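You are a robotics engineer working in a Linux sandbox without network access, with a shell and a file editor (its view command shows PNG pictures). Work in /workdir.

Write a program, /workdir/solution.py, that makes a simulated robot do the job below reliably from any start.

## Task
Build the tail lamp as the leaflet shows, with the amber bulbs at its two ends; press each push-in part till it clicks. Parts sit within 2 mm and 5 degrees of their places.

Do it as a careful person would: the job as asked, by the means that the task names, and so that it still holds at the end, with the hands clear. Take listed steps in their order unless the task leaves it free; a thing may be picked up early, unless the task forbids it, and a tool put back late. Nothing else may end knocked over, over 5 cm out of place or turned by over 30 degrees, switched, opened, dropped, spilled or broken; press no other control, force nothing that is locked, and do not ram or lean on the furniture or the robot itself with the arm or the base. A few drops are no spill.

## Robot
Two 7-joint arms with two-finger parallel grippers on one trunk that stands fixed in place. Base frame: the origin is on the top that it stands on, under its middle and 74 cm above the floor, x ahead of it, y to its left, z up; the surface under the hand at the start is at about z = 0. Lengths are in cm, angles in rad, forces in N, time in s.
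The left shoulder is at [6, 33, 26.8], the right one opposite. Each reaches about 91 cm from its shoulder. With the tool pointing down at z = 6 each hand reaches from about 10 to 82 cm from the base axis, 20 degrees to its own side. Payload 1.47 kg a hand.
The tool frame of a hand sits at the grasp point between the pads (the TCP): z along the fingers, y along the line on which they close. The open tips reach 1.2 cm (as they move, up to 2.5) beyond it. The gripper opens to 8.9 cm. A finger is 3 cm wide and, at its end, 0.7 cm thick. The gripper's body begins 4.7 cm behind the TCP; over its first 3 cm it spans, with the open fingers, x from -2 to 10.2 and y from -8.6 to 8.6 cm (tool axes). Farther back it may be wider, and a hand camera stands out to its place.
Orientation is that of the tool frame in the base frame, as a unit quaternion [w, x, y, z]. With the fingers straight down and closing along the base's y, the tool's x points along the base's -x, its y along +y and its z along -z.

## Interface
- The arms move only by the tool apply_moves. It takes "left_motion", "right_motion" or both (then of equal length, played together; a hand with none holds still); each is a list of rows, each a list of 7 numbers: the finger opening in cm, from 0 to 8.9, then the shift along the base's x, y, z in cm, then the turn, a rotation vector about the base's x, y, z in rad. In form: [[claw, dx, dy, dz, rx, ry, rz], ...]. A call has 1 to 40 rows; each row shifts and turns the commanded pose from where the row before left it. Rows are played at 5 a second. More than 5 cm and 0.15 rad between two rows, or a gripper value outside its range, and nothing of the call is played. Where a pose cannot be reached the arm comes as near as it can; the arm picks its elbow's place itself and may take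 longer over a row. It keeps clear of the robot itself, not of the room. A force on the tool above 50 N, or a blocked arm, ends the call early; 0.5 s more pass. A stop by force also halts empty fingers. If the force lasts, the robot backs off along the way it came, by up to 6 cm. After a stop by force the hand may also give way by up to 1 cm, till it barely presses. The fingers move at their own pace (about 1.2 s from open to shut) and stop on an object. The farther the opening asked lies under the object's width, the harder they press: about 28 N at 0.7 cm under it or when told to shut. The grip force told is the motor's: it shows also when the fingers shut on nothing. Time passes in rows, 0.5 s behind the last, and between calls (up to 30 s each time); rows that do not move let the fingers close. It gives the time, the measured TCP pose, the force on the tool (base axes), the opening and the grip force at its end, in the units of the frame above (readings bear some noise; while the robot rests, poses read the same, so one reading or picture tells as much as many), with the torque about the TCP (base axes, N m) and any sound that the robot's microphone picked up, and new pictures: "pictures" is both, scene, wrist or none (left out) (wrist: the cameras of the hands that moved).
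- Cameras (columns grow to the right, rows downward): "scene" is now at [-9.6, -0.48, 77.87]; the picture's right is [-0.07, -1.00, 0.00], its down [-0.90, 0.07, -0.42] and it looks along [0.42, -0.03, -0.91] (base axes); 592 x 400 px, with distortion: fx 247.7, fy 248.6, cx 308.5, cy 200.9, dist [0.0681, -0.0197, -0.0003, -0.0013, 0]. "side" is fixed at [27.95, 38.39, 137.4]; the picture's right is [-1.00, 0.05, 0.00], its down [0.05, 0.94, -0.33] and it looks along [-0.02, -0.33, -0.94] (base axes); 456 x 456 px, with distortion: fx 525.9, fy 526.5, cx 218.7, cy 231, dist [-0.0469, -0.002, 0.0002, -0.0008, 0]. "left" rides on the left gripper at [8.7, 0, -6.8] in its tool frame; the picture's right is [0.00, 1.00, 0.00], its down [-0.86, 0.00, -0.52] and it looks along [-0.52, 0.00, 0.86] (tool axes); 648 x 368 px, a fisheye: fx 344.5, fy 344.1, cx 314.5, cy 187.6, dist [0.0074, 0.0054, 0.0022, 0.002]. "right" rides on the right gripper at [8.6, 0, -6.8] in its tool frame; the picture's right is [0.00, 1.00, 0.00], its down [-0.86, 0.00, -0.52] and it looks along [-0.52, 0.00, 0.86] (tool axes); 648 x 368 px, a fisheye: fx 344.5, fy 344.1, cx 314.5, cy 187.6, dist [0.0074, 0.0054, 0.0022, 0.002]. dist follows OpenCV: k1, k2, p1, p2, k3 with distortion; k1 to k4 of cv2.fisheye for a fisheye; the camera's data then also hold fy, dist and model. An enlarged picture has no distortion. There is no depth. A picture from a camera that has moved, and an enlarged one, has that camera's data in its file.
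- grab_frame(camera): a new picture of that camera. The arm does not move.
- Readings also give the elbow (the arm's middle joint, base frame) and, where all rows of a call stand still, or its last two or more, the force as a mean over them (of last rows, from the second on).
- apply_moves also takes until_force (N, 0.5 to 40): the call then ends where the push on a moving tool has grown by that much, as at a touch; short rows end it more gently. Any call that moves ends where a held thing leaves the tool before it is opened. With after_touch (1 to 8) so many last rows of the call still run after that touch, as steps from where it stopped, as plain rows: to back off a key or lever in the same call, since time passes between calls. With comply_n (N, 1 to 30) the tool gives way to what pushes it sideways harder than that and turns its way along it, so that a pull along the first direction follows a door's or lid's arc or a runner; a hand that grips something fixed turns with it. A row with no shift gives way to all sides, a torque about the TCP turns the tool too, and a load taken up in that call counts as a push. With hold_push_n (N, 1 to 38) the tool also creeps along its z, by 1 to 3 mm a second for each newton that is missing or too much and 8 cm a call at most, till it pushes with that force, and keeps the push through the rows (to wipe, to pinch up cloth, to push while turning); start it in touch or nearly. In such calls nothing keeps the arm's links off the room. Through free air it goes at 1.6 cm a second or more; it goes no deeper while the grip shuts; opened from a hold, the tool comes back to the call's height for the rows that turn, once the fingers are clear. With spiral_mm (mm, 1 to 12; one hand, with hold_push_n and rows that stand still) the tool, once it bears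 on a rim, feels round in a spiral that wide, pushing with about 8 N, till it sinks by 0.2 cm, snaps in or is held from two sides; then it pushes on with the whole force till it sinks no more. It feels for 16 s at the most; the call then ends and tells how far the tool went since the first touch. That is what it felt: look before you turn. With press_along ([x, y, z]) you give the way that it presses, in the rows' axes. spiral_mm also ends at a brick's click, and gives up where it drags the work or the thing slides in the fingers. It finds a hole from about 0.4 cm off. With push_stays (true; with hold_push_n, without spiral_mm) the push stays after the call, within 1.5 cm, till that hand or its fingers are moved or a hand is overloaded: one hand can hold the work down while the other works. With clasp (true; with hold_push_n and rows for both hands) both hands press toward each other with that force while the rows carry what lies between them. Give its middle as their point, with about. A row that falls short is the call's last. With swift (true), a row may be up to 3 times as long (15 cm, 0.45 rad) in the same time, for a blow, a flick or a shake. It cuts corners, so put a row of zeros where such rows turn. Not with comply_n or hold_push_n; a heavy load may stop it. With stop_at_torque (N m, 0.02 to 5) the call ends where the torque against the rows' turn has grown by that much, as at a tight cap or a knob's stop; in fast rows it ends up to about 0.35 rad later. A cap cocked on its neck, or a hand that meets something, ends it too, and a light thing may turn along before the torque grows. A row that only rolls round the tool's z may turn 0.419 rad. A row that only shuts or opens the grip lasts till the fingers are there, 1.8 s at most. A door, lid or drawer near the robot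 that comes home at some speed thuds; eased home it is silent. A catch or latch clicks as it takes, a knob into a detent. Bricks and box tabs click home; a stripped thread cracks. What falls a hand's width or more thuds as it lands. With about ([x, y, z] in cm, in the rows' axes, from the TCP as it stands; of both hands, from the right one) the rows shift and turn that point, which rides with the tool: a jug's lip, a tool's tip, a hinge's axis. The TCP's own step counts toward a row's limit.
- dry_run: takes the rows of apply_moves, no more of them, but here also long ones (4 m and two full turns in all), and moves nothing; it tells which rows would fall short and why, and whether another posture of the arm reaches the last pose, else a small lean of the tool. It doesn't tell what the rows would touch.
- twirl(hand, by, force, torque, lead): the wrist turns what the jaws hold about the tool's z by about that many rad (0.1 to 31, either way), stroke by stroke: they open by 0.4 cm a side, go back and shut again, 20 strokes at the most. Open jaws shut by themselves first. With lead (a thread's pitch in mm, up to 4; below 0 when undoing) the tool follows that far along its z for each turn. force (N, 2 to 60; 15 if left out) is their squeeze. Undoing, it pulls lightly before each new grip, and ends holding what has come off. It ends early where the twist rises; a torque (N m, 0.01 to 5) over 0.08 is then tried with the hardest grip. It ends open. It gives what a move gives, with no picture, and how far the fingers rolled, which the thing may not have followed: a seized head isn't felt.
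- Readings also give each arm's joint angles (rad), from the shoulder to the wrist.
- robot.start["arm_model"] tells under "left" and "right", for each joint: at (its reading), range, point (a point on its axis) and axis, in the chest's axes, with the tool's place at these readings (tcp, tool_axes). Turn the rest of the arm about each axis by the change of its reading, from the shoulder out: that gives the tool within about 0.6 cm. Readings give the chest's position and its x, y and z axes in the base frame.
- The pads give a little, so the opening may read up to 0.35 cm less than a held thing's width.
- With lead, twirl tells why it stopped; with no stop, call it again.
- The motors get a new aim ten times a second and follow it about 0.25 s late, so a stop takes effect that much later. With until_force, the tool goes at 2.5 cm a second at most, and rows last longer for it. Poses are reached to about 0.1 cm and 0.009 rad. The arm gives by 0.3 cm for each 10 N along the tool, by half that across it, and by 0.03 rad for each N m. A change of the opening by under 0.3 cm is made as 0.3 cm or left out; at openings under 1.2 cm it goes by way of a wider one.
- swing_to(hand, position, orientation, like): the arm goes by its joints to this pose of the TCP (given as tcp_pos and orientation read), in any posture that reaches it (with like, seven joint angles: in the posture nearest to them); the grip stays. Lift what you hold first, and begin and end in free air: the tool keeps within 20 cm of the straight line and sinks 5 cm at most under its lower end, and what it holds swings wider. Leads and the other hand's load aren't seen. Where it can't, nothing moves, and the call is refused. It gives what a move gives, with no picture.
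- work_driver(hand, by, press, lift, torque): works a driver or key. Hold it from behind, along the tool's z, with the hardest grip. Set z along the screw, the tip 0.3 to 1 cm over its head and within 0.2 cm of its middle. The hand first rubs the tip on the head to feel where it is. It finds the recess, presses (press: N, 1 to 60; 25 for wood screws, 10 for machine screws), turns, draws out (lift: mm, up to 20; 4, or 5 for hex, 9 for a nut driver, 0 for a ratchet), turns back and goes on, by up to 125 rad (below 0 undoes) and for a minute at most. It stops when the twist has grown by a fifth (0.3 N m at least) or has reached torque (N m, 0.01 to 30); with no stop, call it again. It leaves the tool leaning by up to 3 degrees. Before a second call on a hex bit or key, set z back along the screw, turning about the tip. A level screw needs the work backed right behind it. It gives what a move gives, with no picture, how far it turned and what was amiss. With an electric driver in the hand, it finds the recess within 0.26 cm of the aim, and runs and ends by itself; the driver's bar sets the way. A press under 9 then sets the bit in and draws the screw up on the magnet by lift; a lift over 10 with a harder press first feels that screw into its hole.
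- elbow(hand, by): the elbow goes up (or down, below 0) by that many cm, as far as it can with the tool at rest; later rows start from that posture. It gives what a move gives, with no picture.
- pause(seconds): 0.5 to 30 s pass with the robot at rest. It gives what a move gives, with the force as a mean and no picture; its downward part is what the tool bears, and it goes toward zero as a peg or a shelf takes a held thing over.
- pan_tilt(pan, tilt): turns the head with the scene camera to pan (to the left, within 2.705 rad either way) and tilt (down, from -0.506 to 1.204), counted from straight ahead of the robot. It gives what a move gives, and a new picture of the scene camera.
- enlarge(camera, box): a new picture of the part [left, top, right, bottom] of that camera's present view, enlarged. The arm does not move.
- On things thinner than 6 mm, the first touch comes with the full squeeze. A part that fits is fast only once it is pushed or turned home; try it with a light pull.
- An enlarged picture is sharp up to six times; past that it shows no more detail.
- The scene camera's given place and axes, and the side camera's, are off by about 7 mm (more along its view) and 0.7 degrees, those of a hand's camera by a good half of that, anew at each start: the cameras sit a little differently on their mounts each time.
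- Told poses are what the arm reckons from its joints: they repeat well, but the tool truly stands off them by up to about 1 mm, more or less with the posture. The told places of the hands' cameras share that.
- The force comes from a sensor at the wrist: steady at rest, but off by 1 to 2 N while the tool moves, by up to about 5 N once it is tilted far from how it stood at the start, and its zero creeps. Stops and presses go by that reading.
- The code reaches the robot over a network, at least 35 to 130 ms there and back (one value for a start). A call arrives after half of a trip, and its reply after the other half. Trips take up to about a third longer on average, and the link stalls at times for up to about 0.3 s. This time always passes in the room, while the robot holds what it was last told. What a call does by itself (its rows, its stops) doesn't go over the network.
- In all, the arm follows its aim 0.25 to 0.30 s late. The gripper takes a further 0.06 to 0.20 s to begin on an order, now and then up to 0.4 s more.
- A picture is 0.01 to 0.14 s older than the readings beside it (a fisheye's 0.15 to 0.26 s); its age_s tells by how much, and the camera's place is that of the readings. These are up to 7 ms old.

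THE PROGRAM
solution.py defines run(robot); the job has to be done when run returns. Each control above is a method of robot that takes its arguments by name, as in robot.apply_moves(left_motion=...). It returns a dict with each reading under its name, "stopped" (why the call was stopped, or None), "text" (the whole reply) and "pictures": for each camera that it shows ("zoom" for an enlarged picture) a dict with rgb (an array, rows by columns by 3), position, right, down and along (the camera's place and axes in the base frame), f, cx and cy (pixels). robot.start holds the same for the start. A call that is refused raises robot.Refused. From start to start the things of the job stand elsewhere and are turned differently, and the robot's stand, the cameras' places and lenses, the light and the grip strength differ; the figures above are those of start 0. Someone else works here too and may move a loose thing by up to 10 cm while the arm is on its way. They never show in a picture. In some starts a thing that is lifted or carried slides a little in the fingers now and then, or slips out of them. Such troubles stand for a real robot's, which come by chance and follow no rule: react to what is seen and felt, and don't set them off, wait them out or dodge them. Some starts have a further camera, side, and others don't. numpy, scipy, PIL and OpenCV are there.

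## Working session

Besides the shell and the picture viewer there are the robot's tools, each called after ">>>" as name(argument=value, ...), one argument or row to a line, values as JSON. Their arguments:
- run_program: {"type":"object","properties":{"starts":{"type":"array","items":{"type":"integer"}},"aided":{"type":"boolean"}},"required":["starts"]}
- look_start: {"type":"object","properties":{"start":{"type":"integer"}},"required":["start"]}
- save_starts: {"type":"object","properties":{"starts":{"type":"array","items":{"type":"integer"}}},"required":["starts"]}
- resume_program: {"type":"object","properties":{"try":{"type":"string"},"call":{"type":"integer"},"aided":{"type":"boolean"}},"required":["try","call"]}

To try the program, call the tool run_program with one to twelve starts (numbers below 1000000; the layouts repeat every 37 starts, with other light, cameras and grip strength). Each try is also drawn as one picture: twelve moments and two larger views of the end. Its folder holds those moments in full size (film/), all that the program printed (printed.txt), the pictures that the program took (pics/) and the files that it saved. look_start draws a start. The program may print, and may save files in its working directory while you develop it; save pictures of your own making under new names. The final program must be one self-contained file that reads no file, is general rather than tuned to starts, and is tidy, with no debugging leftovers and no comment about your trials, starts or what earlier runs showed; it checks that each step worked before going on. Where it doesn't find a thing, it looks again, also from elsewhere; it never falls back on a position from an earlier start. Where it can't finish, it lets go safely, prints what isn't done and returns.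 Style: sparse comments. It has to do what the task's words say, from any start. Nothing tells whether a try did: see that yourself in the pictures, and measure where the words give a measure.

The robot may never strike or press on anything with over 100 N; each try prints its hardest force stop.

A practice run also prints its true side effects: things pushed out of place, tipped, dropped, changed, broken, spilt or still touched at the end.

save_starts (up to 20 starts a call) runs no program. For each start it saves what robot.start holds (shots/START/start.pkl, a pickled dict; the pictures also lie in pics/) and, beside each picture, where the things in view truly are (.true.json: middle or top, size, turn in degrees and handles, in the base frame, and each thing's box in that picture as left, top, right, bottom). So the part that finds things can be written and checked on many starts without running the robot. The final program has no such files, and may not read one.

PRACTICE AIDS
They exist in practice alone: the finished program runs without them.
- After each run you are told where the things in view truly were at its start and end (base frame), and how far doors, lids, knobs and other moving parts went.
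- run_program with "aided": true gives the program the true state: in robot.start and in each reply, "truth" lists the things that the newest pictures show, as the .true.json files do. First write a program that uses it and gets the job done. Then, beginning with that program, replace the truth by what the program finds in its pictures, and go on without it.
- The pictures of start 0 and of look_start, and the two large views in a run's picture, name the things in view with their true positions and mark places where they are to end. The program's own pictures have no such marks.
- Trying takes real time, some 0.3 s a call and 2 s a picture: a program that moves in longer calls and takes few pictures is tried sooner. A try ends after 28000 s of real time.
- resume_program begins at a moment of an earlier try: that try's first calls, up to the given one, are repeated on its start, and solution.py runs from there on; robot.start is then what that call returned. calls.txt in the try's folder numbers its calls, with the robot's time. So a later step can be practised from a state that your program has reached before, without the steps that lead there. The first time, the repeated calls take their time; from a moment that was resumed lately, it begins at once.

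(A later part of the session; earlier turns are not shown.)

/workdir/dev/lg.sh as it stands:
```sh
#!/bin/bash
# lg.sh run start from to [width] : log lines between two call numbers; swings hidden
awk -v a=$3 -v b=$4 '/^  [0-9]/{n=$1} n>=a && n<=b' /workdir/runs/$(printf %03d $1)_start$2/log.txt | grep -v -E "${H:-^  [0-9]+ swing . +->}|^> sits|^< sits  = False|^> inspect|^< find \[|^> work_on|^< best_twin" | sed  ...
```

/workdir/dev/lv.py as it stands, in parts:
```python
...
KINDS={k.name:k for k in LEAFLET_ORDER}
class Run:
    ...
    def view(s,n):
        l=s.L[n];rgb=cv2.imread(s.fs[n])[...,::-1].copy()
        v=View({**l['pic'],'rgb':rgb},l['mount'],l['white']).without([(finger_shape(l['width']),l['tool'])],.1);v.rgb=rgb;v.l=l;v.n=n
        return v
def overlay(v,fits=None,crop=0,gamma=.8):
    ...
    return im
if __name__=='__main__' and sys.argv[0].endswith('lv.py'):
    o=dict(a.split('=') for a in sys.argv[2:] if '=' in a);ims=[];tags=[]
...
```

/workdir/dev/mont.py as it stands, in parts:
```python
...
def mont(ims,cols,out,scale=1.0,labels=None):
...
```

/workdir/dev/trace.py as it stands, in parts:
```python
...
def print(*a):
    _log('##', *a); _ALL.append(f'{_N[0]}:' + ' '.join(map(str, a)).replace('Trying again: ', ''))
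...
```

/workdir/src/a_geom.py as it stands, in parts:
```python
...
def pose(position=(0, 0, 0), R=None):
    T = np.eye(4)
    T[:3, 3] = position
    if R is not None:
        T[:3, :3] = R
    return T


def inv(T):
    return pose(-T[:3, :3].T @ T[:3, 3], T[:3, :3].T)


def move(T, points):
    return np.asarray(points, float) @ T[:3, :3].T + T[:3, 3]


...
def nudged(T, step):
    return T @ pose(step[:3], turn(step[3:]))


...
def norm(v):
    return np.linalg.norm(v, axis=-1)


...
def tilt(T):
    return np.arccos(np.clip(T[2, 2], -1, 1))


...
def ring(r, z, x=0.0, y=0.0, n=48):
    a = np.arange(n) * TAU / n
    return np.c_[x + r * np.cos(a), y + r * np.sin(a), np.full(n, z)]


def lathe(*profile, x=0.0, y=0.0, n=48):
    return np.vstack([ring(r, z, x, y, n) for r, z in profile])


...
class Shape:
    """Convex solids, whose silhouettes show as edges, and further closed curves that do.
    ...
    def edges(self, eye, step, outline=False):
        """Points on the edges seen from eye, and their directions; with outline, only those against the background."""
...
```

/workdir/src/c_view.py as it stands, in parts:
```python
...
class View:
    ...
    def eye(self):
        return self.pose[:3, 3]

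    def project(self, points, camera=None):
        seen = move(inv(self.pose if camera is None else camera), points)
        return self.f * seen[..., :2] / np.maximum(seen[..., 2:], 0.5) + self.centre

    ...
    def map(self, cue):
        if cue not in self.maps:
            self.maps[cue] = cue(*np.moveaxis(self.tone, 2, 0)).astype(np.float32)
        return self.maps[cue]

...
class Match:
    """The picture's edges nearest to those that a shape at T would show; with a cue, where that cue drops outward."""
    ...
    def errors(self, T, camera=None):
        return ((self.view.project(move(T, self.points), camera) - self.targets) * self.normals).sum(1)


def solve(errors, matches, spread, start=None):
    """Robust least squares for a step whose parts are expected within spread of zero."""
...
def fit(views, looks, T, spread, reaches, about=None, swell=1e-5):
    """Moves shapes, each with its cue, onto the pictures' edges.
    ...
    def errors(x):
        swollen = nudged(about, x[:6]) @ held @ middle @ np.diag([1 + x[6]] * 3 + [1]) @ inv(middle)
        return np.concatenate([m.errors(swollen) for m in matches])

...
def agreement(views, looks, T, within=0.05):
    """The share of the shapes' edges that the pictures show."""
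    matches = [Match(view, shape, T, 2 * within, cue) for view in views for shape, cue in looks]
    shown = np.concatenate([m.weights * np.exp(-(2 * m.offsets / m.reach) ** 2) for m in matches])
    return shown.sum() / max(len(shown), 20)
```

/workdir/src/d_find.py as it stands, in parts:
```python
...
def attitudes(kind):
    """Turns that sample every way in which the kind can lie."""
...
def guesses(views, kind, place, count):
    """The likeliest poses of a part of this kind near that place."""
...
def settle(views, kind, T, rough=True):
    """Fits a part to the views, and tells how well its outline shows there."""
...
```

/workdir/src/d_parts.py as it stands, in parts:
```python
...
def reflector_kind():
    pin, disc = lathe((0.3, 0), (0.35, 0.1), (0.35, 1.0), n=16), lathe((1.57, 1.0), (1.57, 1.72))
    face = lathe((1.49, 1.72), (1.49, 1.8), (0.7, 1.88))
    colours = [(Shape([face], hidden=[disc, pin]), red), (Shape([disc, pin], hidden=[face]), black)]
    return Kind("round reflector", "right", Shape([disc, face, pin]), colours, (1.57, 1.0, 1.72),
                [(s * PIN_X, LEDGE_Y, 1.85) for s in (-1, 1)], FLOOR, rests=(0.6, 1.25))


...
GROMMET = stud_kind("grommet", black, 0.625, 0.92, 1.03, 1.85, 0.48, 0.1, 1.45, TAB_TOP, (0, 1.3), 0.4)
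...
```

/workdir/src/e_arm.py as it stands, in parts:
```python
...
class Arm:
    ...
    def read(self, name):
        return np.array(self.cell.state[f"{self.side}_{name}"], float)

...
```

View /workdir/pics/m.png

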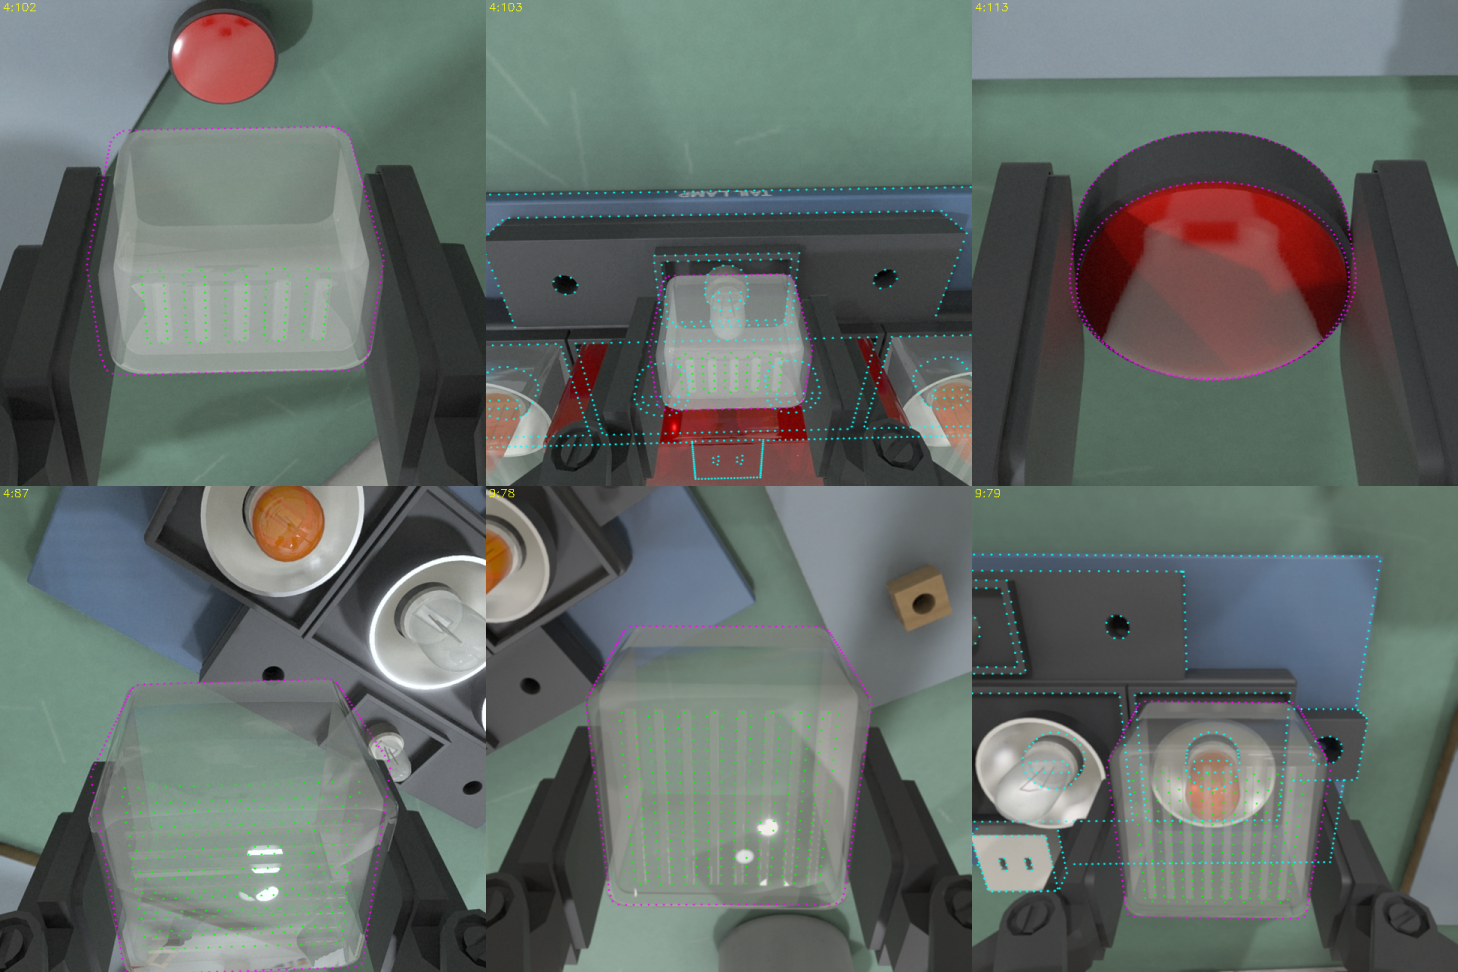

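```bash
cd /workdir && F='^ [0-9]+ . \[0 0 (0|[0-9.]+ ?)\] ->|hold_push_n=2 '; dev/lg.sh 17 9 340 361 150 | grep -v -E "$F"; echo ...; dev/lg.sh 17 9 408 416 150;  echo ....; dev/lg.sh 17 4 692 714 150 | grep -v -E "$F"; echo ....; dev/lg.sh 17 4 945 965 150 | grep -v -E "$F"; grep -E "^(< (inspect|press|insert|work_on|sits)|##)" runs/017_start4/log.txt | grep -A200 "grommet \[18.27" | cut -c1-95 | grep -v "sits  = False" | head -40 | tail -36
```

```text
 343 r [0 0 -5.27]  -> [19.58 -17.15 5.5 ] t11 F[-1 -0.2 0.7] w6.48 g0 
< find_held V78 = <indicator lens [0.13 -0.06 2.37] t173 y-90 s0.62> moved [-0.03 -0.06 -0.01] [0.01 0.05 0.01]
> insert right {[-9.36 0 2.85] t0 y0}
 350 r [0 0 -3.88]  -> [34.77 13.56 8.68] t7 F[-0.4 -0.2 -0.3] w5.80 g27 
< find_held V79 = <indicator lens [0.23 0 2.17] t175 y-89 s0.66> moved [0.1 0.06 -0.2 ] [-0.02 0.03 0 ]
< refit_housing [V79] = [{[34.57 4.03 0.03] t0 y-89} 0.65] moved [0.02 -0.13 0.02] 0.001
 352 r [0 -0.11 -1.7 ]  -> [34.76 13.42 7.81] t5 F[-0.6 -0.5 1.7] w5.80 g27 STOP touch 
 353 r [0 0 0] hold_push_n=8 spiral_mm=3 -> [34.62 13.18 7.79] t6 F[-6.4 3.4 8 ] w5.80 g27 [-0.13, -0.24, -0.01]
< find_held V80 = <indicator lens [0.22 0.01 2.17] t174 y-90 s0.65> moved [-0.01 0.01 0 ] [0 -0.01 0 ]
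< refit_housing [V80] = [{[34.52 4.07 0.01] t0 y-89} 0.65] moved [-0.06 0.04 0.01] 0.002
 357 r [0.04 0.3 -1.58]  -> [34.78 13.41 7.78] t6 F[-0.3 -0.2 1.2] w5.80 g27 STOP touch 
 358 r [0 0 0] hold_push_n=8 spiral_mm=3 -> [34.65 13.5 7.65] t7 F[-0.3 -1 2.6] w5.80 g27 STOP it sank and bears again, or is held from two sides [-0.
## Trying again: the indicator lens does not find its seat.
> put_aside right
> set_down right {[18.38 -4.73 4.39] t174 y-150}
...
 408 r [0 0 -6.69]  -> [33.64 -19.12 4.48] t1 F[-0.4 -0.4 0.4] w6.48 g0 
 409 r [0 0 0] -> [33.64 -19.13 4.5 ] t1 F[-0.3 -0.4 0.7] w5.80 g28 
 410 r [0 0 7.75] -> [33.65 -19.16 12.29] t1 F[-0.4 -0.3 -0.6] w5.80 g27 
< find_held V89 = <indicator lens [0.49 0.05 1.34] t177 y-180 s0.65> moved [0.08 0.05 0.05] [0.02 -0.05 0.01]
> insert right {[9.36 0 2.85] t0 y0}
 415 r [0 0 -4.57]  -> [34.82 -4.67 8.01] t3 F[-0.1 -0.2 0.5] w5.80 g27 STOP touch 
## Trying again: the hand met something on its way down.
 416 r [0 0 4.23] -> [34.84 -4.69 12.26] t3 F[-0.6 -0.1 0.1] w5.80 g28 
> put_aside right
> set_down right {[18.08 -4.39 3.56] t177 y-90}
....
 692 l [0 0 -7.04]  -> [24.88 40.9 4.59] t15 F[-0.2 0.3 0.4] w2.81 g0 
< find_held V130 = <grommet [-1.02 -0.01 2.32] t165 y176 s0.82> moved [0.14 -0.01 -0.22] [0.02 0.08 0.01]
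> insert left {[-14.4 0 1.45] t0 y0}
 699 l [0 0 -5.56]  -> [48.34 -4.51 6.53] t15 F[0.1 0.3 0.3] w2.20 g18 
< find_held V131 = <grommet [-0.7 0.01 1.99] t166 y176 s0.78> moved [0.32 0.01 -0.34] [0 0.02 0 ]
< refit_housing [V131] = [{[33.4 -3.99 0 ] t0 y178} 0.81] moved [-0.13 0.05 0 ] -0.003
 701 l [-0.31 0.12 -0.42]  -> [48.02 -4.48 6.14] t14 F[0 0.1 0.2] w2.20 g19 
< find_held V132 = <grommet [-0.68 0.02 1.98] t166 y176 s0.77> moved [0.01 0.01 -0.01] [0 0 0]
< refit_housing [V132] = [{[33.41 -3.99 0 ] t0 y178} 0.76] moved [0.01 0.01 0 ] 0.001
 703 l [0.01 -0.01 -1.98]  -> [48.02 -4.47 6.05] t14 F[0 0.3 0.5] w2.20 g18 STOP touch 
 704 l [0 0 0] hold_push_n=8 spiral_mm=3 -> [48.41 -4.36 5.43] t14 F[0 -2.9 6.5] w2.03 g15 [0.34, 0.11, -0.58]
< find_held V133 = <grommet [-0.56 0.03 1.54] t161 y176 s0.62> moved [0.12 0.01 -0.43] [0 -0.09 0 ]
< refit_housing [V133] = [{[33.39 -3.99 0 ] t0 y178} 0.81] moved [-0.01 -0.01 0 ] -0.001
 708 l [-0.5 -0.18 -0.33]  -> [47.88 -4.43 5.67] t19 F[0 0.2 0 ] w2.03 g15 
< find_held V134 = <grommet [-0.59 0.03 1.54] t160 y176 s0.54> moved [-0.02 -0.01 -0.01] [0 -0.01 0 ]
< refit_housing [V134] = [{[33.39 -4.01 0 ] t0 y178} 0.83] moved [0 -0.02 0 ] 0.000
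 710 l [-0.02 0.01 -1.94]  -> [47.83 -4.47 5.63] t19 F[0.1 0.1 0.6] w2.03 g14 STOP touch 
 711 l [0 0 0] hold_push_n=8 spiral_mm=3 -> [48.37 -4.38 5.21] t20 F[0.3 0.4 1.5] w2.03 g15 STOP it sank and bears again, or is held from two sides [0
## Trying again: the grommet does not find its seat.
> put_aside left
> set_down left {[33.11 13.43 3.07] t160 y-180}
....
 945 l [0 0 -7.23]  -> [52.12 20.43 3.86] t1 F[0.2 -0.1 0.7] w2.23 g0 
< find_held V173 = <steel collar [0.2 0.02 2.78] t179 y31 s0.89> moved [0.04 0.02 -0.03] [0 -0.02 0 ]
> insert left {[-14.4 0 1.6] t0 y0}
 952 l [0 0 -4.65]  -> [47.99 -4.49 7.94] t1 F[0.2 -0.1 0.3] w1.60 g22 
< find_held V174 = <steel collar [0.22 0 2.76] t178 y31 s0.73> moved [0.02 -0.02 -0.02] [0 -0.01 0 ]
< refit_housing [V174] = [{[33.46 -3.91 0 ] t0 y178} 0.47] moved [0.04 0.03 0 ] -0.002
 954 l [0.07 0.05 -2.73]  -> [48.2 -4.51 7.71] t2 F[-0.1 0.1 0.9] w1.60 g22 STOP touch 
 955 l [0 0 0] hold_push_n=8 spiral_mm=3 -> [48.26 -4.84 7.7 ] t1 F[2 1.1 7.5] w1.60 g22 [0.04, -0.31, -0.01]
< find_held V175 = <steel collar [0.23 0.01 2.73] t178 y31 s0.75> moved [0.02 0.01 -0.03] [0 0 0]
< refit_housing [V175] = [{[33.42 -3.99 0.02] t0 y178} 0.39] moved [-0.04 -0.08 0.02] -0.000
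 959 l [0.16 0.21 -0.61]  -> [48.13 -4.58 7.85] t2 F[-0.1 0 0.5] w1.60 g22 
< find_held V176 = <steel collar [0.27 0.01 2.73] t178 y31 s0.76> moved [0.03 0 -0.01] [0 0 0]
< refit_housing [V176] = [{[33.4 -3.97 0 ] t0 y178} 0.44] moved [-0.03 0 0.02] -0.001
 961 l [0.02 -0.01 -2.72]  -> [48.11 -4.58 7.68] t2 F[0.2 0 0.9] w1.60 g23 STOP touch 
 962 l [0 0 0] hold_push_n=8 spiral_mm=3 -> [48.17 -5 7.67] t1 F[2 1 7.2] w1.60 g22 [-0.01, -0.35, -0.01]
## Trying again: the steel collar does not find its seat.
> put_aside left
> set_down left {[33.32 13.19 3.84] t178 y120}
< inspect  = [left [V135 V136 V137]] <grommet [33.14 13.55  0.63] t78 y17 s1.00> 0.9s
< work_on  = False  1.8s
< inspect  = [left [V138 V139 V140]] <grommet [33.09 13.48  0.89] t5 y4 s1.00> 0.9s
## Trying again: the grommet does not line up with its seat.
< inspect  = [left [V146 V147 V148]] <grommet [32.91 15.09  1.03] t89 y19 s1.00> 0.8s
< work_on  = False  1.7s
< inspect  = [left [V149 V150 V151]] <grommet [33.25 13.71  0.91] t0 y42 s1.00> 0.8s
< insert  = False  0.4s
< press  = [True -0.13]  0.1s
< work_on  = True  2.0s
< inspect  = [left [V154 V155 V156]] <grommet [18.32 37.78  1.04] t11 y0 s0.40> 0.7s
## Trying again: the fingers missed the grommet.
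< inspect  = [left [V157 V158 V159]] <grommet [18.3  37.89  1.01] t4 y0 s0.40> 0.6s
< insert  = False  0.3s
< press  = [True -0.14]  0.1s
< work_on  = True  2.9s
< inspect  = [left [V162 V163 V164]] <steel collar [39.26 19.86  0.98] t43 y2 s0.67> 0.5s
< insert  = False  0.2s
< press  = [False -0.21]  0.1s
< work_on  = False  1.3s
## Trying again: the steel collar is not where it was.
< inspect  = [left [V170 V171 V172]] <steel collar [52.23 20.51  1.06] t1 y-0 s0.57> 0.4s
## Trying again: the steel collar does not find its seat.
< inspect  = [left [V177 V178 V179]] <steel collar [33.18 13.48  1.09] t0 y-0 s1.00> 0.4s
## Trying again: the steel collar does not find its seat.
< inspect  = [left [V184 V185 V186]] <steel collar [33.11 13.66  1.12] t1 y0 s1.00> 0.5s
## Trying again: the steel collar does not find its seat.
< inspect  = [left [V191 V192 V193]] <steel collar [33.12 13.3   1.1 ] t0 y-0 s1.00> 0.5s
## Trying again: the steel collar does not find its seat.
< inspect  = [left [V197 V198 V199]] <steel collar [32.95 13.56  1.1 ] t0 y0 s1.00> 0.5s
## Trying again: the steel collar does not find its seat.
< inspect  = [left [V204 V205 V206]] <steel collar [33.03 13.37  1.13] t1 y0 s1.00> 0.5s
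## Trying again: the steel collar does not find its seat.
< inspect  = [left [V211 V212 V213]] <steel collar [33.13 13.77  1.11] t0 y-0 s1.00> 0.5s
## Trying again: the steel collar does not find its seat.
< inspect  = [left [V218 V219 V220]] <steel collar [33.69 13.96  0.66] t75 y34 s1.00> 0.8s
```

```bash
cd /workdir && python3 dev/lv.py 17 4:130,131,135,154,157,160,166,167,174,170 9:87,88 c=4 s=.56 g=.6 crop=3.2; dev/lg.sh 17 4 893 934 150 | grep -v -E '^ [0-9]+ . \[0 0 (0|[0-9.]+ ?)\] ->|hold_push_n=2 '; grep "^< inspect" runs/017_start9/log.txt | grep indicator | cut -c1-110
```

```text
< inspect = [left [V162 V163 V164]] <steel collar [39.26 19.86 0.98] t43 y2 s0.67>
< direct <steel collar [39.26 19.86 0.98] t43 y2 s0.67> {[47.99 -4.49 1.6 ] t0 y178} = [2.95 {[0.05 -1 4.01] t180 y-87} 1.58 {[47.99 -4.49 2.02] t0 y1
> pick left <steel collar [39.26 19.86 0.98] t43 y2 s0.67> {[0.05 -1 4.01] t180 y-87} 1.58
 903 l [0 0 -7.79]  -> [39.21 21.06 3.73] t43 F[-0.1 0 0.9] w2.29 g0 
< find_held V165 = <steel collar [-0.97 0 2.79] t179 y-87 s0.92> moved [0 0 -0.05] [0.01 -0.02 0 ]
> insert left {[-14.4 0 1.6] t0 y0}
 911 l [0 0 -4.65]  -> [48.85 -4.24 7.87] t1 F[-0.2 -0.1 0.4] w1.60 g18 
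< find_held V166 = <steel collar [-0.96 0.01 2.73] t179 y-87 s0.74> moved [0.01 0 -0.06] [0 0 0]
< refit_housing [V166] = [{[33.41 -3.96 0 ] t0 y178} 0.64] moved [-0.18 0 0 ] 0.001
 913 l [-0.2 -0.03 -2.76]  -> [48.65 -4.26 5.72] t1 F[-0.2 -0.1 1.3] w1.60 g19 STOP touch 
 914 l [0 0 0] hold_push_n=5 -> [48.66 -4.26 5.7 ] t1 F[-0.7 -0.2 4.3] w1.60 g18 
< insert = False
> press left steel collar {[-14.4 0 1.6] t0 y0}
 920 l [0 0 -5.32]  -> [47.82 -4.54 6.08] t0 F[0 0.1 1.2] w0.00 g23 STOP touch 
 921 l [0 0 0] hold_push_n=29 -> [47.86 -4.58 6.06] t0 F[-1.3 0.5 25.3] w0.00 g21 
< press = [False -0.21]
< work_on = False
## Trying again: the steel collar is not where it was.
< inspect  = [right [V75 V76 V77]] <indicator lens [ 19.58 -17.75   3.21] t1 y-3 s0.43> 1.0s
< inspect  = [right [V81 V82 V83]] <indicator lens [18.15 -4.88  2.35] t1 y120 s1.00> 1.0s
< inspect  = [right [V86 V87 V88]] <indicator lens [ 33.62 -19.52   3.21] t1 y87 s0.41> 1.2s
< inspect  = [right [V90 V91 V92]] <indicator lens [18.06 -4.79  2.34] t1 y90 s1.00> 0.9s
< inspect  = [right [V94 V95 V96]] <indicator lens [17.02 -6.77  2.33] t0 y60 s1.00> 1.0s
< inspect  = [right [V97 V98 V99]] <indicator lens [  9.1  -10.38   2.25] t0 y63 s1.00> 1.8s
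```

View /workdir/pics/m.png

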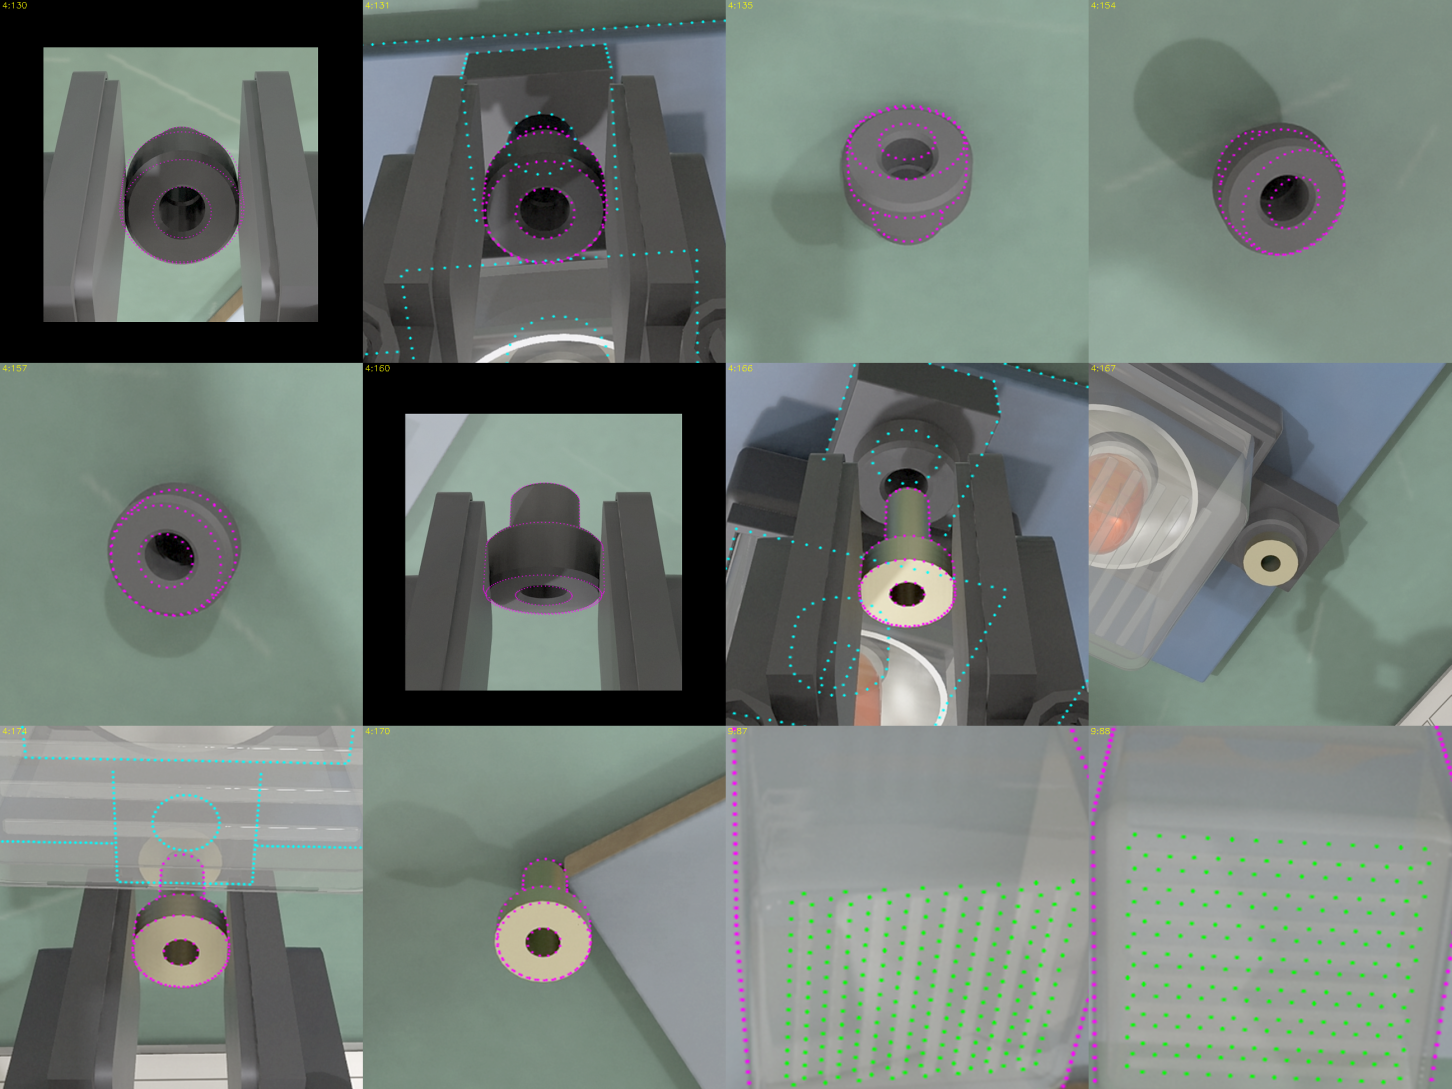

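```bash
cd /workdir && grep HEARD runs/017_start4/log.txt | awk '{printf "%s:%s ", $1,$NF}'; echo; grep -h HEARD runs/017_start*/log.txt | grep -v "hold_push_n=29" | sed -E 's/ +/ /g' | cut -c1-140; dev/lg.sh 17 9 430 478 150 | grep -v -E '^ [0-9]+ . \[0 0 (0|[0-9.]+ ?)\] ->|hold_push_n=2 '; cat src/c_cues.py | sed -n 3,55p | grep -v '^$'
```

```text
226:snap 328:snap 355:snap 381:-0.12] 408:snap 443:snap 470:snap 497:snap 559:snap 593:snap 654:snap 765:touch 767:touch 769:touch 834:snap 887:snap 
 537 apply l [0. 0. 0.] hold_push_n=2 -> [28.87 0.6 7.71] t0 F[ 0.5 -0.2 3.1] w0.00 g21 HEARD snap 
 381 apply l [0. 0. 0.] hold_push_n=8 spiral_mm=3 -> [30.85 -3.74 7.5 ] t2 F[-0.6 -0.4 0.3] w1.96 g28 HEARD snap STOP it sank and bears agai
 765 apply l [-1.79 0.3 -0.81] until_force=3.5 -> [47.47 -4.53 6.24] t12 F[0. 0.1 0.1] w2.16 g17 HEARD pop STOP touch 
 767 apply l [-1.52 0.27 -0.69] until_force=3.5 -> [47.49 -4.53 6.32] t14 F[ 0.6 -0.1 0. ] w2.16 g17 HEARD snap STOP touch 
 769 apply l [-2.05 0.3 -0.21] until_force=3.5 -> [47.43 -4.5 6.27] t16 F[ 0.1 -0.2 0.3] w2.16 g17 HEARD pop STOP touch 
 272 apply l [0. 0. 0.] hold_push_n=8 spiral_mm=3 -> [34.5 6.77 7.72] t3 F[-1.2 1. -0.9] w1.92 g28 HEARD snap STOP it sank and bears again, 
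 299 apply l [0. 0. 0.] hold_push_n=8 spiral_mm=3 -> [34.61 1.3 7.73] t6 F[-0.5 -1.6 0.2] w1.92 g27 HEARD snap STOP it sank and bears again,
 328 apply l [0. 0. 0.] hold_push_n=2 -> [29.31 4.06 6.09] t4 F[ 2.1 -1.3 1.4] w1.08 g20 HEARD pop 
 434 r [0 0 -7.6]  -> [18.1 -4.37 3.74] t1 F[-0.6 -0.1 0.5] w6.48 g0 
< find_held V93 = <indicator lens [0.56 -0.06 1.91] t163 y-180 s0.64> moved [0.11 -0.06 0.5 ] [0.01 0.3 0.01]
> insert right {[9.36 0 2.85] t0 y0}
 442 r [0 0 -4.57]  -> [34.77 -5.18 10.57] t17 F[-0.7 -0.1 1.5] w5.80 g28 STOP touch 
## Trying again: the hand met something on its way down.
> put_aside right
> set_down right {[18.07 -4.94 4.24] t163 y60}
 446 r [0 0 -9.25]  -> [18.09 -4.94 6.72] t17 F[-0.1 -0.7 1.4] w5.80 g28 STOP touch 
## Putting a part down: the hand met something on its way down.
 447 r [0 0 -3]  -> [18.09 -4.93 6.72] t17 F[-0.3 -0.4 0.8] w5.80 g27 STOP touch 
< inspect = [right [V94 V95 V96]] <indicator lens [17.02 -6.77 2.33] t0 y60 s1.00>
< direct <indicator lens [17.02 -6.77 2.33] t0 y60 s1.00> {[34.74 -5.33 2.85] t0 y-89} = [0.47 {[0.4 0 3.53] t180 y-0} 5.80 {[34.74 -5.33 2.65] t0 y-8
> pick right <indicator lens [17.02 -6.77 2.33] t0 y60 s1.00> {[0.4 0 3.53] t180 y-0} 5.80
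 462 r [0 0 -7.55]  -> [17.2 -6.46 3.56] t1 F[0 -0.4 0.6] w6.48 g0 
## Trying again: the fingers missed the indicator lens.
< inspect = [right [V97 V98 V99]] <indicator lens [9.1 -10.38 2.25] t0 y63 s1.00>
< direct <indicator lens [9.1 -10.38 2.25] t0 y63 s1.00> {[34.74 -5.33 2.85] t0 y-89} = [0.57 {[0.31 0 3.98] t170 y-0} 5.80 {[34.74 -5.33 2.65] t0 y-8
> pick right <indicator lens [9.1 -10.38 2.25] t0 y63 s1.00> {[0.31 0 3.98] t170 y-0} 5.80
 478 r [0 0 -7.41]  -> [9.24 -10.1 4.07] t10 F[-0.7 -0.4 0.8] w6.48 g0 
# ---------------------------------------------------------------- colour cues (of the logarithms of red, green and blue)
def light(r, g, b):
    return (r + g + b) / 3
def shade(r, g, b):
    return -light(r, g, b)
def warmth(r, g, b):
    """Alike for the table and the trays, zero for grey."""
    return 0.8 * r - 0.2 * g - 0.6 * b
def green(r, g, b):
    return ramp(g - (r + b) / 2, 0.07, 0.12) * ramp(g - r, 0.06, 0.12) * ramp(g - b, -0.02, 0.04)
def grey(r, g, b):
    return ramp(warmth(r, g, b), -0.13, 0.0) * ramp(warmth(r, g, b), 0.2, 0.08) * ramp(light(r, g, b), 3.9, 4.3)
def glass(r, g, b):
    return 0.7 * grey(r, g, b) + 0.5 * ramp(light(r, g, b), 4.4, 5.4) * ramp(warmth(r, g, b), 0.2, 0.08)
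def black(r, g, b):
    return ramp(light(r, g, b), 4.6, 3.9) * ramp(warmth(r, g, b), -0.1, -0.04) * ramp(warmth(r, g, b), 0.25, 0.12)
def amber(r, g, b):
    return ramp(r - g + 0.55 * (b - g), 0.06, 0.22) * ramp(g - b - 0.3 * (r - g), -0.05, 0.1)
def red(r, g, b):
    return ramp(r - g, 0.1, 0.5) * ramp(b - g + 0.45 * (r - g), -0.05, 0.08)
def blue(r, g, b):
    return ramp(b - r, 0.2, 0.6)
def brass(r, g, b):
    return ramp(r - b, -0.05, 0.5)
def zinc(r, g, b):
    return ramp(r - b, -0.02, 0.22) * ramp(r - g + 0.35 * (b - g), 0.05, -0.01)
def wood(r, g, b):
    return ramp(r - b, 0.08, 0.25) * ramp(r - g + 0.55 * (b - g), 0.3, 0.18)
```

```bash
cd /workdir && python3 dev/lv.py 17 9:90,93,94,95 4:141,142,143 12:63 c=4 s=.56; dev/lg.sh 17 9 461 465 150;  dev/lg.sh 17 4 756 771 150
```

```text
 462 r [0 0 -7.55]  -> [17.2 -6.46 3.56] t1 F[0 -0.4 0.6] w6.48 g0 
 463 r [0 0 0] -> [17.2 -6.46 3.55] t1 F[-0.1 -0.4 0.4] w4.99 g0 
 464 r [0 0 0] -> [17.2 -6.46 3.55] t1 F[-0.1 -0.6 0.4] w6.48 g0 
## Trying again: the fingers missed the indicator lens.
 465 r [0 0 7.55] -> [17.17 -6.48 11.08] t1 F[-0.2 -0.1 0.3] w6.48 g0 
 756 l [0 0 -7.92]  -> [33.24 13.56 3.39] t5 F[-0.2 0 0.4] w2.75 g0 
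 757 l [0 0 0] -> [33.24 13.57 3.39] t5 F[-0.1 0.1 0.5] w1.96 g10 
 758 l [0 0 8.84] -> [33.33 13.53 12.25] t5 F[-0.3 0.2 0 ] w1.96 g9 
< find_held V141 = <grommet [0.09 0 2.33] t176 y26 s0.85> moved [0.06 0 -0.18] [0.01 0.07 0.01]
> insert left {[-14.4 0 1.45] t0 y0}
 763 l [0 0 -5.56]  -> [47.69 -4.54 6.36] t3 F[-0.2 0.1 0.1] w2.16 g17 
< find_held V142 = <grommet [-0.05 -0.09 2.44] t130 y37 s0.42> moved [-0.14 -0.1 0.11] [0.02 0.81 -0.01]
< refit_housing [V142] = [{[33.46 -3.86 -0.01] t0 y178} 0.56] moved [0.06 0.04 0 ] -0.007
 765 l [-1.79 0.3 -0.81]  -> [47.47 -4.53 6.24] t12 F[0 0.1 0.1] w2.16 g17 HEARD pop STOP touch 
< find_held V143 = <grommet [-0.03 -0.11 2.41] t129 y38 s0.36> moved [0.02 -0.02 -0.02] [0 0.02 0 ]
< refit_housing [V143] = [{[33.43 -3.97 0.04] t0 y178} 0.56] moved [-0.02 -0.04 0.05] 0.005
 767 l [-1.52 0.27 -0.69]  -> [47.49 -4.53 6.32] t14 F[0.6 -0.1 0 ] w2.16 g17 HEARD snap STOP touch 
< find_held V144 = <grommet [-0.09 -0.16 3.1 ] t131 y36 s0.27> moved [-0.06 -0.05 0.69] [0.01 -0.05 -0.01]
< refit_housing [V144] = [{[33.41 -4 0.11] t0 y178} 0.65] moved [-0.03 0.04 0.11] 0.004
 769 l [-2.05 0.3 -0.21]  -> [47.43 -4.5 6.27] t16 F[0.1 -0.2 0.3] w2.16 g17 HEARD pop STOP touch 
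< find_held V145 = <grommet [-0.49 -0.1 4.11] t134 y36 s0.43> moved [-0.4 0.05 1 ] [-0.02 -0.04 0.02]
< refit_housing [V145] = [{[33.57 -3.37 -0.07] t0 y174} 0.66] moved [0.1 -0.28 -0.07] -0.063
 771 l [-2.85 0.29 0.21]  -> [47.5 -4.43 6.59] t21 F[0.9 0 0.6] w2.16 g17 STOP touch 
## Trying again: the grommet does not line up with its seat.
```

View /workdir/pics/m.png

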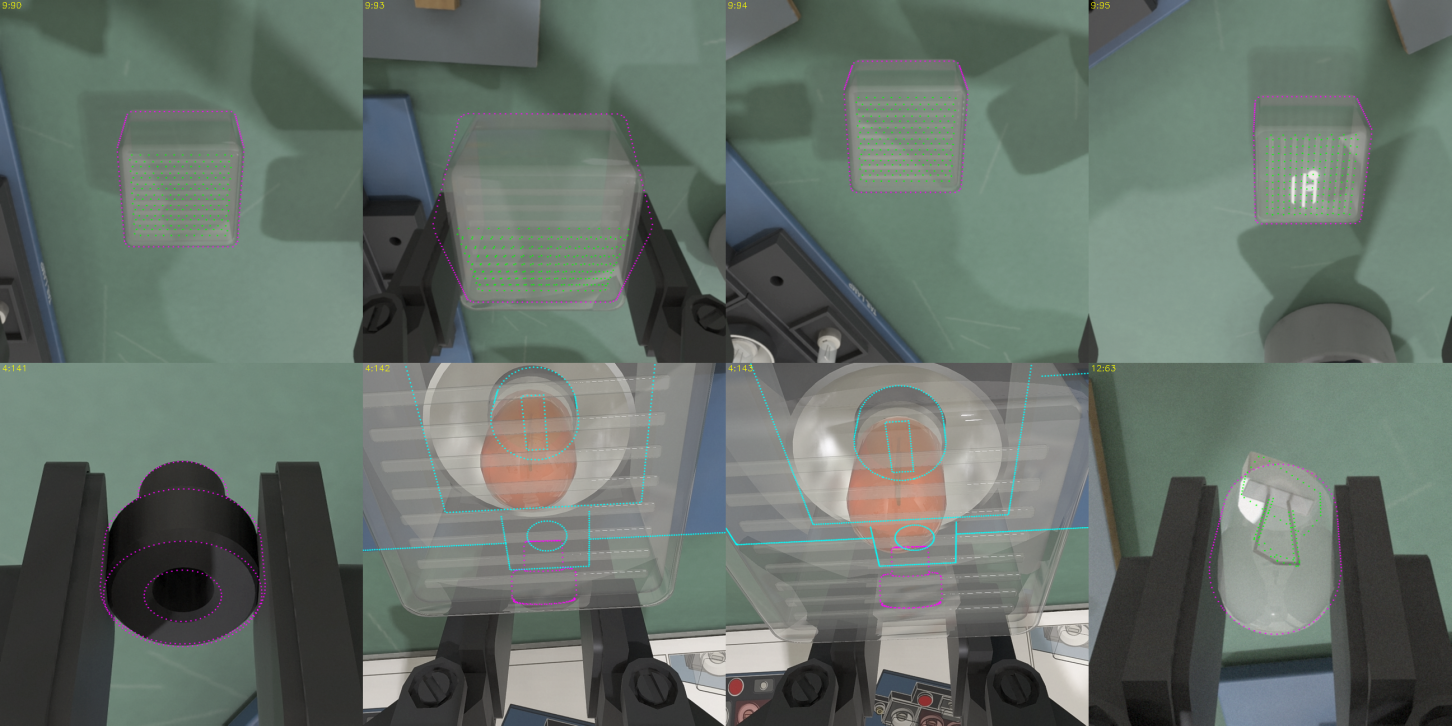

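```bash
cd /workdir && cat > dev/t_gr.py <<'EOF'
exec(open('/workdir/dev/lv.py').read())
R=Run(17,4);ims=[];tags=[]
for n in (124,127,135,138,146,149,154,157):
    vs=[R.view(n+k) for k in range(3)];T0=vs[0].l['fits'][0][1];k=GROMMET;place=move(T0,k.shape.middle)
    t=time.time();res=[]
    for Rr in attitudes(k)[::2]:
        p=settle(vs,k,pose(place-Rr@k.shape.middle,Rr));res.append(p)
    res.sort(key=lambda p:-p.score);top=[]
    for p in res:
        if all(p.pose[:3,2]@q.pose[:3,2]<.97 for q in top): top.append(p)
    print(n,f'was t{np.degrees(tilt(T0)):.0f} {settle(vs,k,T0,False).score:.2f} |',' '.join(f't{np.degrees(tilt(p.pose)):.0f} z{move(p.pose,k.shape.corners)[:,2].min():.2f} s{p.score:.2f};' for p in top[:4]),f'{time.time()-t:.0f}s',[f'{s:.2f} t{np.degrees(tilt(T)):.0f}' for s,T in guesses(vs,k,place,3)])
    v=vs[0];ims.append(overlay(v,[('grommet',top[0].pose)],2,.7));v.rgb=np.repeat((255*v.map(black)).astype(np.uint8)[...,None],3,2);ims.append(overlay(v,[('grommet',top[0].pose)],2,1));tags+=[str(n),'']
mont(ims,6,'/workdir/pics/m.png',.38,tags)
EOF
python3 dev/t_gr.py
```

```text
124 was t13 0.48 | t9 z-0.05 s0.50; t14 z-0.06 s0.49; t29 z0.04 s0.47; t22 z-0.11 s0.46; 4s ['0.40 t0', '0.40 t40', '0.38 t135']
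127 was t5 0.44 | t11 z0.95 s0.53; t10 z0.83 s0.48; t29 z0.89 s0.47; t21 z0.80 s0.43; 4s ['0.35 t60', '0.33 t90', '0.33 t60']
135 was t78 0.57 | t67 z-0.15 s0.64; t66 z-0.23 s0.43; t170 z-0.23 s0.43; t60 z-0.31 s0.39; 3s ['0.31 t90', '0.28 t40', '0.28 t180']
138 was t5 0.46 | t12 z0.00 s0.50; t18 z-0.05 s0.48; t8 z-0.04 s0.47; t89 z0.06 s0.43; 3s ['0.38 t160', '0.35 t60', '0.35 t160']
146 was t89 0.70 | t89 z0.00 s0.70; t161 z-0.25 s0.42; t123 z-0.30 s0.40; t144 z-0.27 s0.40; 4s ['0.43 t90', '0.43 t160', '0.41 t160']
149 was t0 0.38 | t18 z-0.07 s0.46; t11 z-0.09 s0.46; t25 z-0.09 s0.45; t98 z0.11 s0.44; 5s ['0.42 t160', '0.39 t40', '0.38 t60']
154 was t11 0.50 | t6 z0.03 s0.50; t20 z-0.08 s0.48; t115 z-0.03 s0.45; t16 z-0.17 s0.44; 5s ['0.41 t0', '0.36 t40', '0.35 t135']
157 was t4 0.47 | t6 z0.01 s0.50; t11 z-0.03 s0.48; t26 z-0.05 s0.46; t112 z-0.04 s0.42; 3s ['0.39 t20', '0.36 t20', '0.36 t160']
```

View /workdir/pics/m.png

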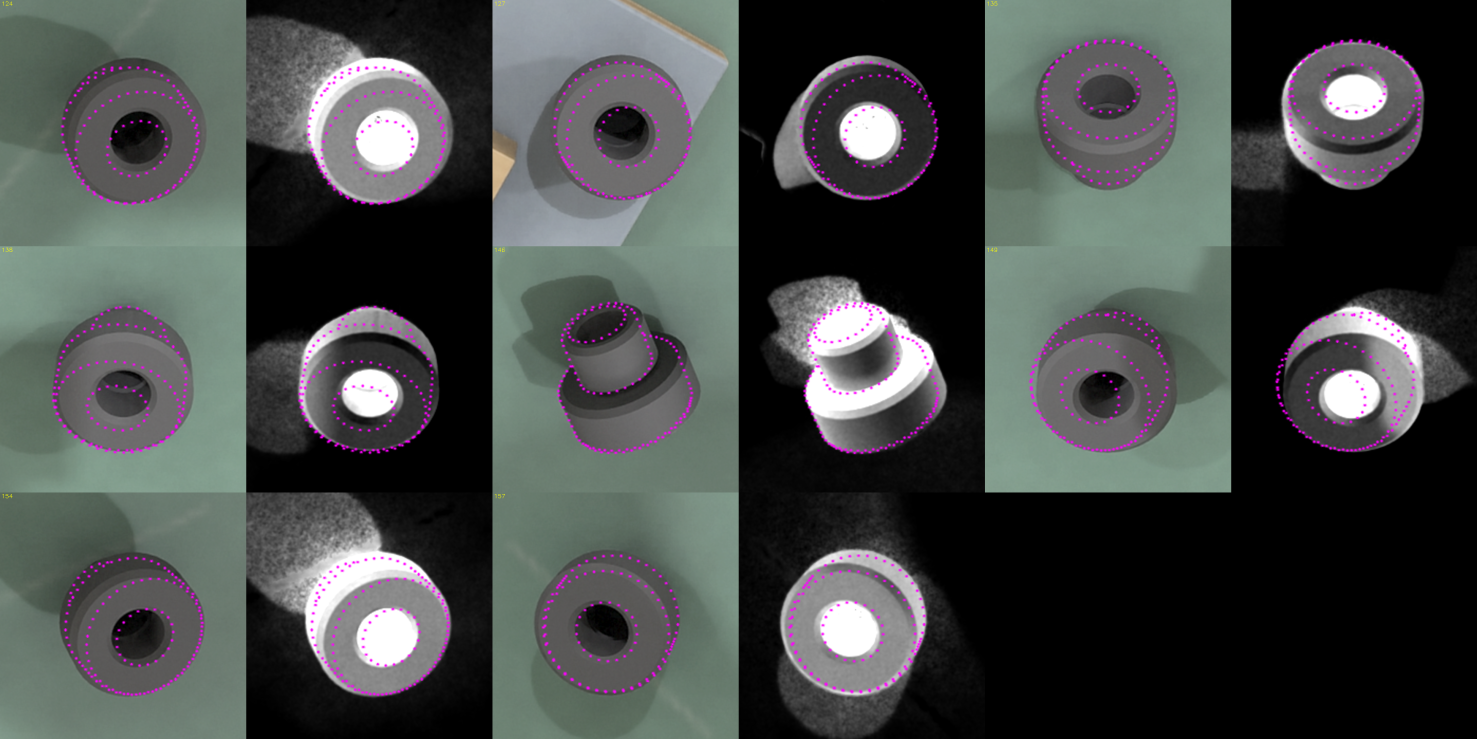

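```bash
cd /workdir && cat > dev/t_dim.py <<'EOF'
exec(open('/workdir/dev/lv.py').read())
def refine(make,p0,sets,names,rounds=6):
    # joint least squares over poses and dims, by numeric edges
    p=np.array(p0,float);Ts=[T for _,T in sets]
    for it in range(rounds):
        reach=(.2,.15,.1,.07,.06,.05,.05,.05)[it]
        sh=make(*p);A=np.zeros((len(p),len(p)));b=np.zeros(len(p));ag=[]
        for i,(vs,_) in enumerate(sets):
            Ts[i]=T=fit(vs,[(sh,None)],Ts[i],(.2,.2,.2,.1,.1,.1 if 'ens' in names else 1e-4),(reach*1.3,reach));ag.append(agreement(vs,[(sh,None)],T))
            ms=[Match(v,sh,T,reach) for v in vs];e=np.concatenate([m.errors(T) for m in ms]);w=np.concatenate([m.weights/(1+(m.errors(T)/(.4*m.reach))**2)**2 for m in ms])
            Jp=[(np.concatenate([m.errors(nudged(T,1e-4*u)) for m in ms])-e)/1e-4 for u in np.eye(6)]
            Jd=[]
            for k in range(len(p)):
                s2=make(*(p+.02*np.eye(len(p))[k]));col=[]
                for m in ms:
                    v=m.view;P2=v.project(move(T,s2.edges(move(inv(T),v.eye),.01)[0]));P1=v.project(move(T,m.points))
                    d=P2[None]-P1[:,None];j=norm(d).argmin(1);col.append(np.clip((d[np.arange(len(j)),j]*m.normals).sum(1)/.02,-90,90))
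                Jd.append(np.concatenate(col))
            Jp,Jd=np.array(Jp).T,np.array(Jd).T;H=Jp.T@(Jp*w[:,None])+np.eye(6)*10
            Q=Jd-Jp@np.linalg.solve(H,Jp.T@(Jd*w[:,None]));A+=Q.T@(Q*w[:,None]);b+=Q.T@(w*e)
        p-=np.linalg.solve(A+np.eye(len(p))*3000,b)
    print(names,p,np.round(ag,2),'z',np.round([move(T,sh.corners)[:,2].min() for T in Ts],2),'t',[round(np.degrees(tilt(T))) for T in Ts]);return p,Ts
def sets_of(run,starts,name,most=9):
    S=[]
    for s in starts:
        R=Run(run,s)
        for n,l in enumerate(R.L[:-2]):
            if all('inspect' in R.L[n+k]['tag'] and R.L[n+k]['fits'] and R.L[n+k]['fits'][0][0]==name and np.allclose(R.L[n+k]['fits'][0][1],l['fits'][0][1]) for k in range(3)) and len(S)<most and not any(np.allclose(T,l['fits'][0][1],atol=.2) for _,T in S):
                S.append(([R.view(n+k) for k in range(3)],l['fits'][0][1]))
    return S
def view(S,Ts,sh,crop):
    ims=[]
    for (vs,_),T in zip(S,Ts):
        KINDS['x']=type('K',(),dict(shape=sh,marks=[]));ims.append(overlay(vs[0],[('x',T)],crop,.7))
    return ims
if __name__=='__main__' and sys.argv[0].endswith('t_dim.py'):
    def gr(stem,neck,head,top,bore,bevel):
        return Shape([lathe((head-bevel,neck),(head,neck+bevel),(head,top-bevel),(head-bevel,top),n=48),lathe((stem-.08,0),(stem,.1),(stem,neck),n=32)],[ring(head-bevel,top),ring(bore,top),ring(bore,0)])
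    S=sets_of(17,[4],'grommet');S=[(vs,max((settle(vs,GROMMET,pose(move(T,GROMMET.shape.middle)-Rr@GROMMET.shape.middle,Rr)) for Rr in [T[:3,:3],np.eye(3)]),key=lambda p:p.score).pose) for vs,T in S]
    p,Ts=refine(gr,(.66,.92,1.1,1.85,.45,.15),S,'grommet',7);ims=view(S,Ts,gr(*p),1.7)
    def rf(r,neck,top,rf,dome):
        return Shape([lathe((r,neck),(r,top),n=48),lathe((rf,top),(rf,top+.04),(.7,top+dome),n=48),lathe((0.3,0),(0.35,0.1),(0.35,neck),n=16)])
    S=sets_of(17,[4],'round reflector');p,Ts=refine(rf,(1.6,1.0,1.72,1.5,.16),S,'reflector');ims+=view(S,Ts,rf(*p),2.2)
    mont(ims,6,'/workdir/pics/m.png',.38,['']*len(ims))
EOF
python3 dev/t_dim.py
```

```text
grommet [0.666 0.933 1.109 1.844 0.431 0.1  ] [0.77 0.75 0.86 0.78 0.84 0.8  0.84] z [-0.02  0.93 -0.11 -0.01 -0.07 -0.03 -0.  ] t [0, 0, 67, 0, 89, 0, 0]
reflector [1.586 0.988 1.768 1.51  0.184] [0.8  0.86 0.81] z [-0.03  0.87 -0.04] t [1, 1, 37]
```

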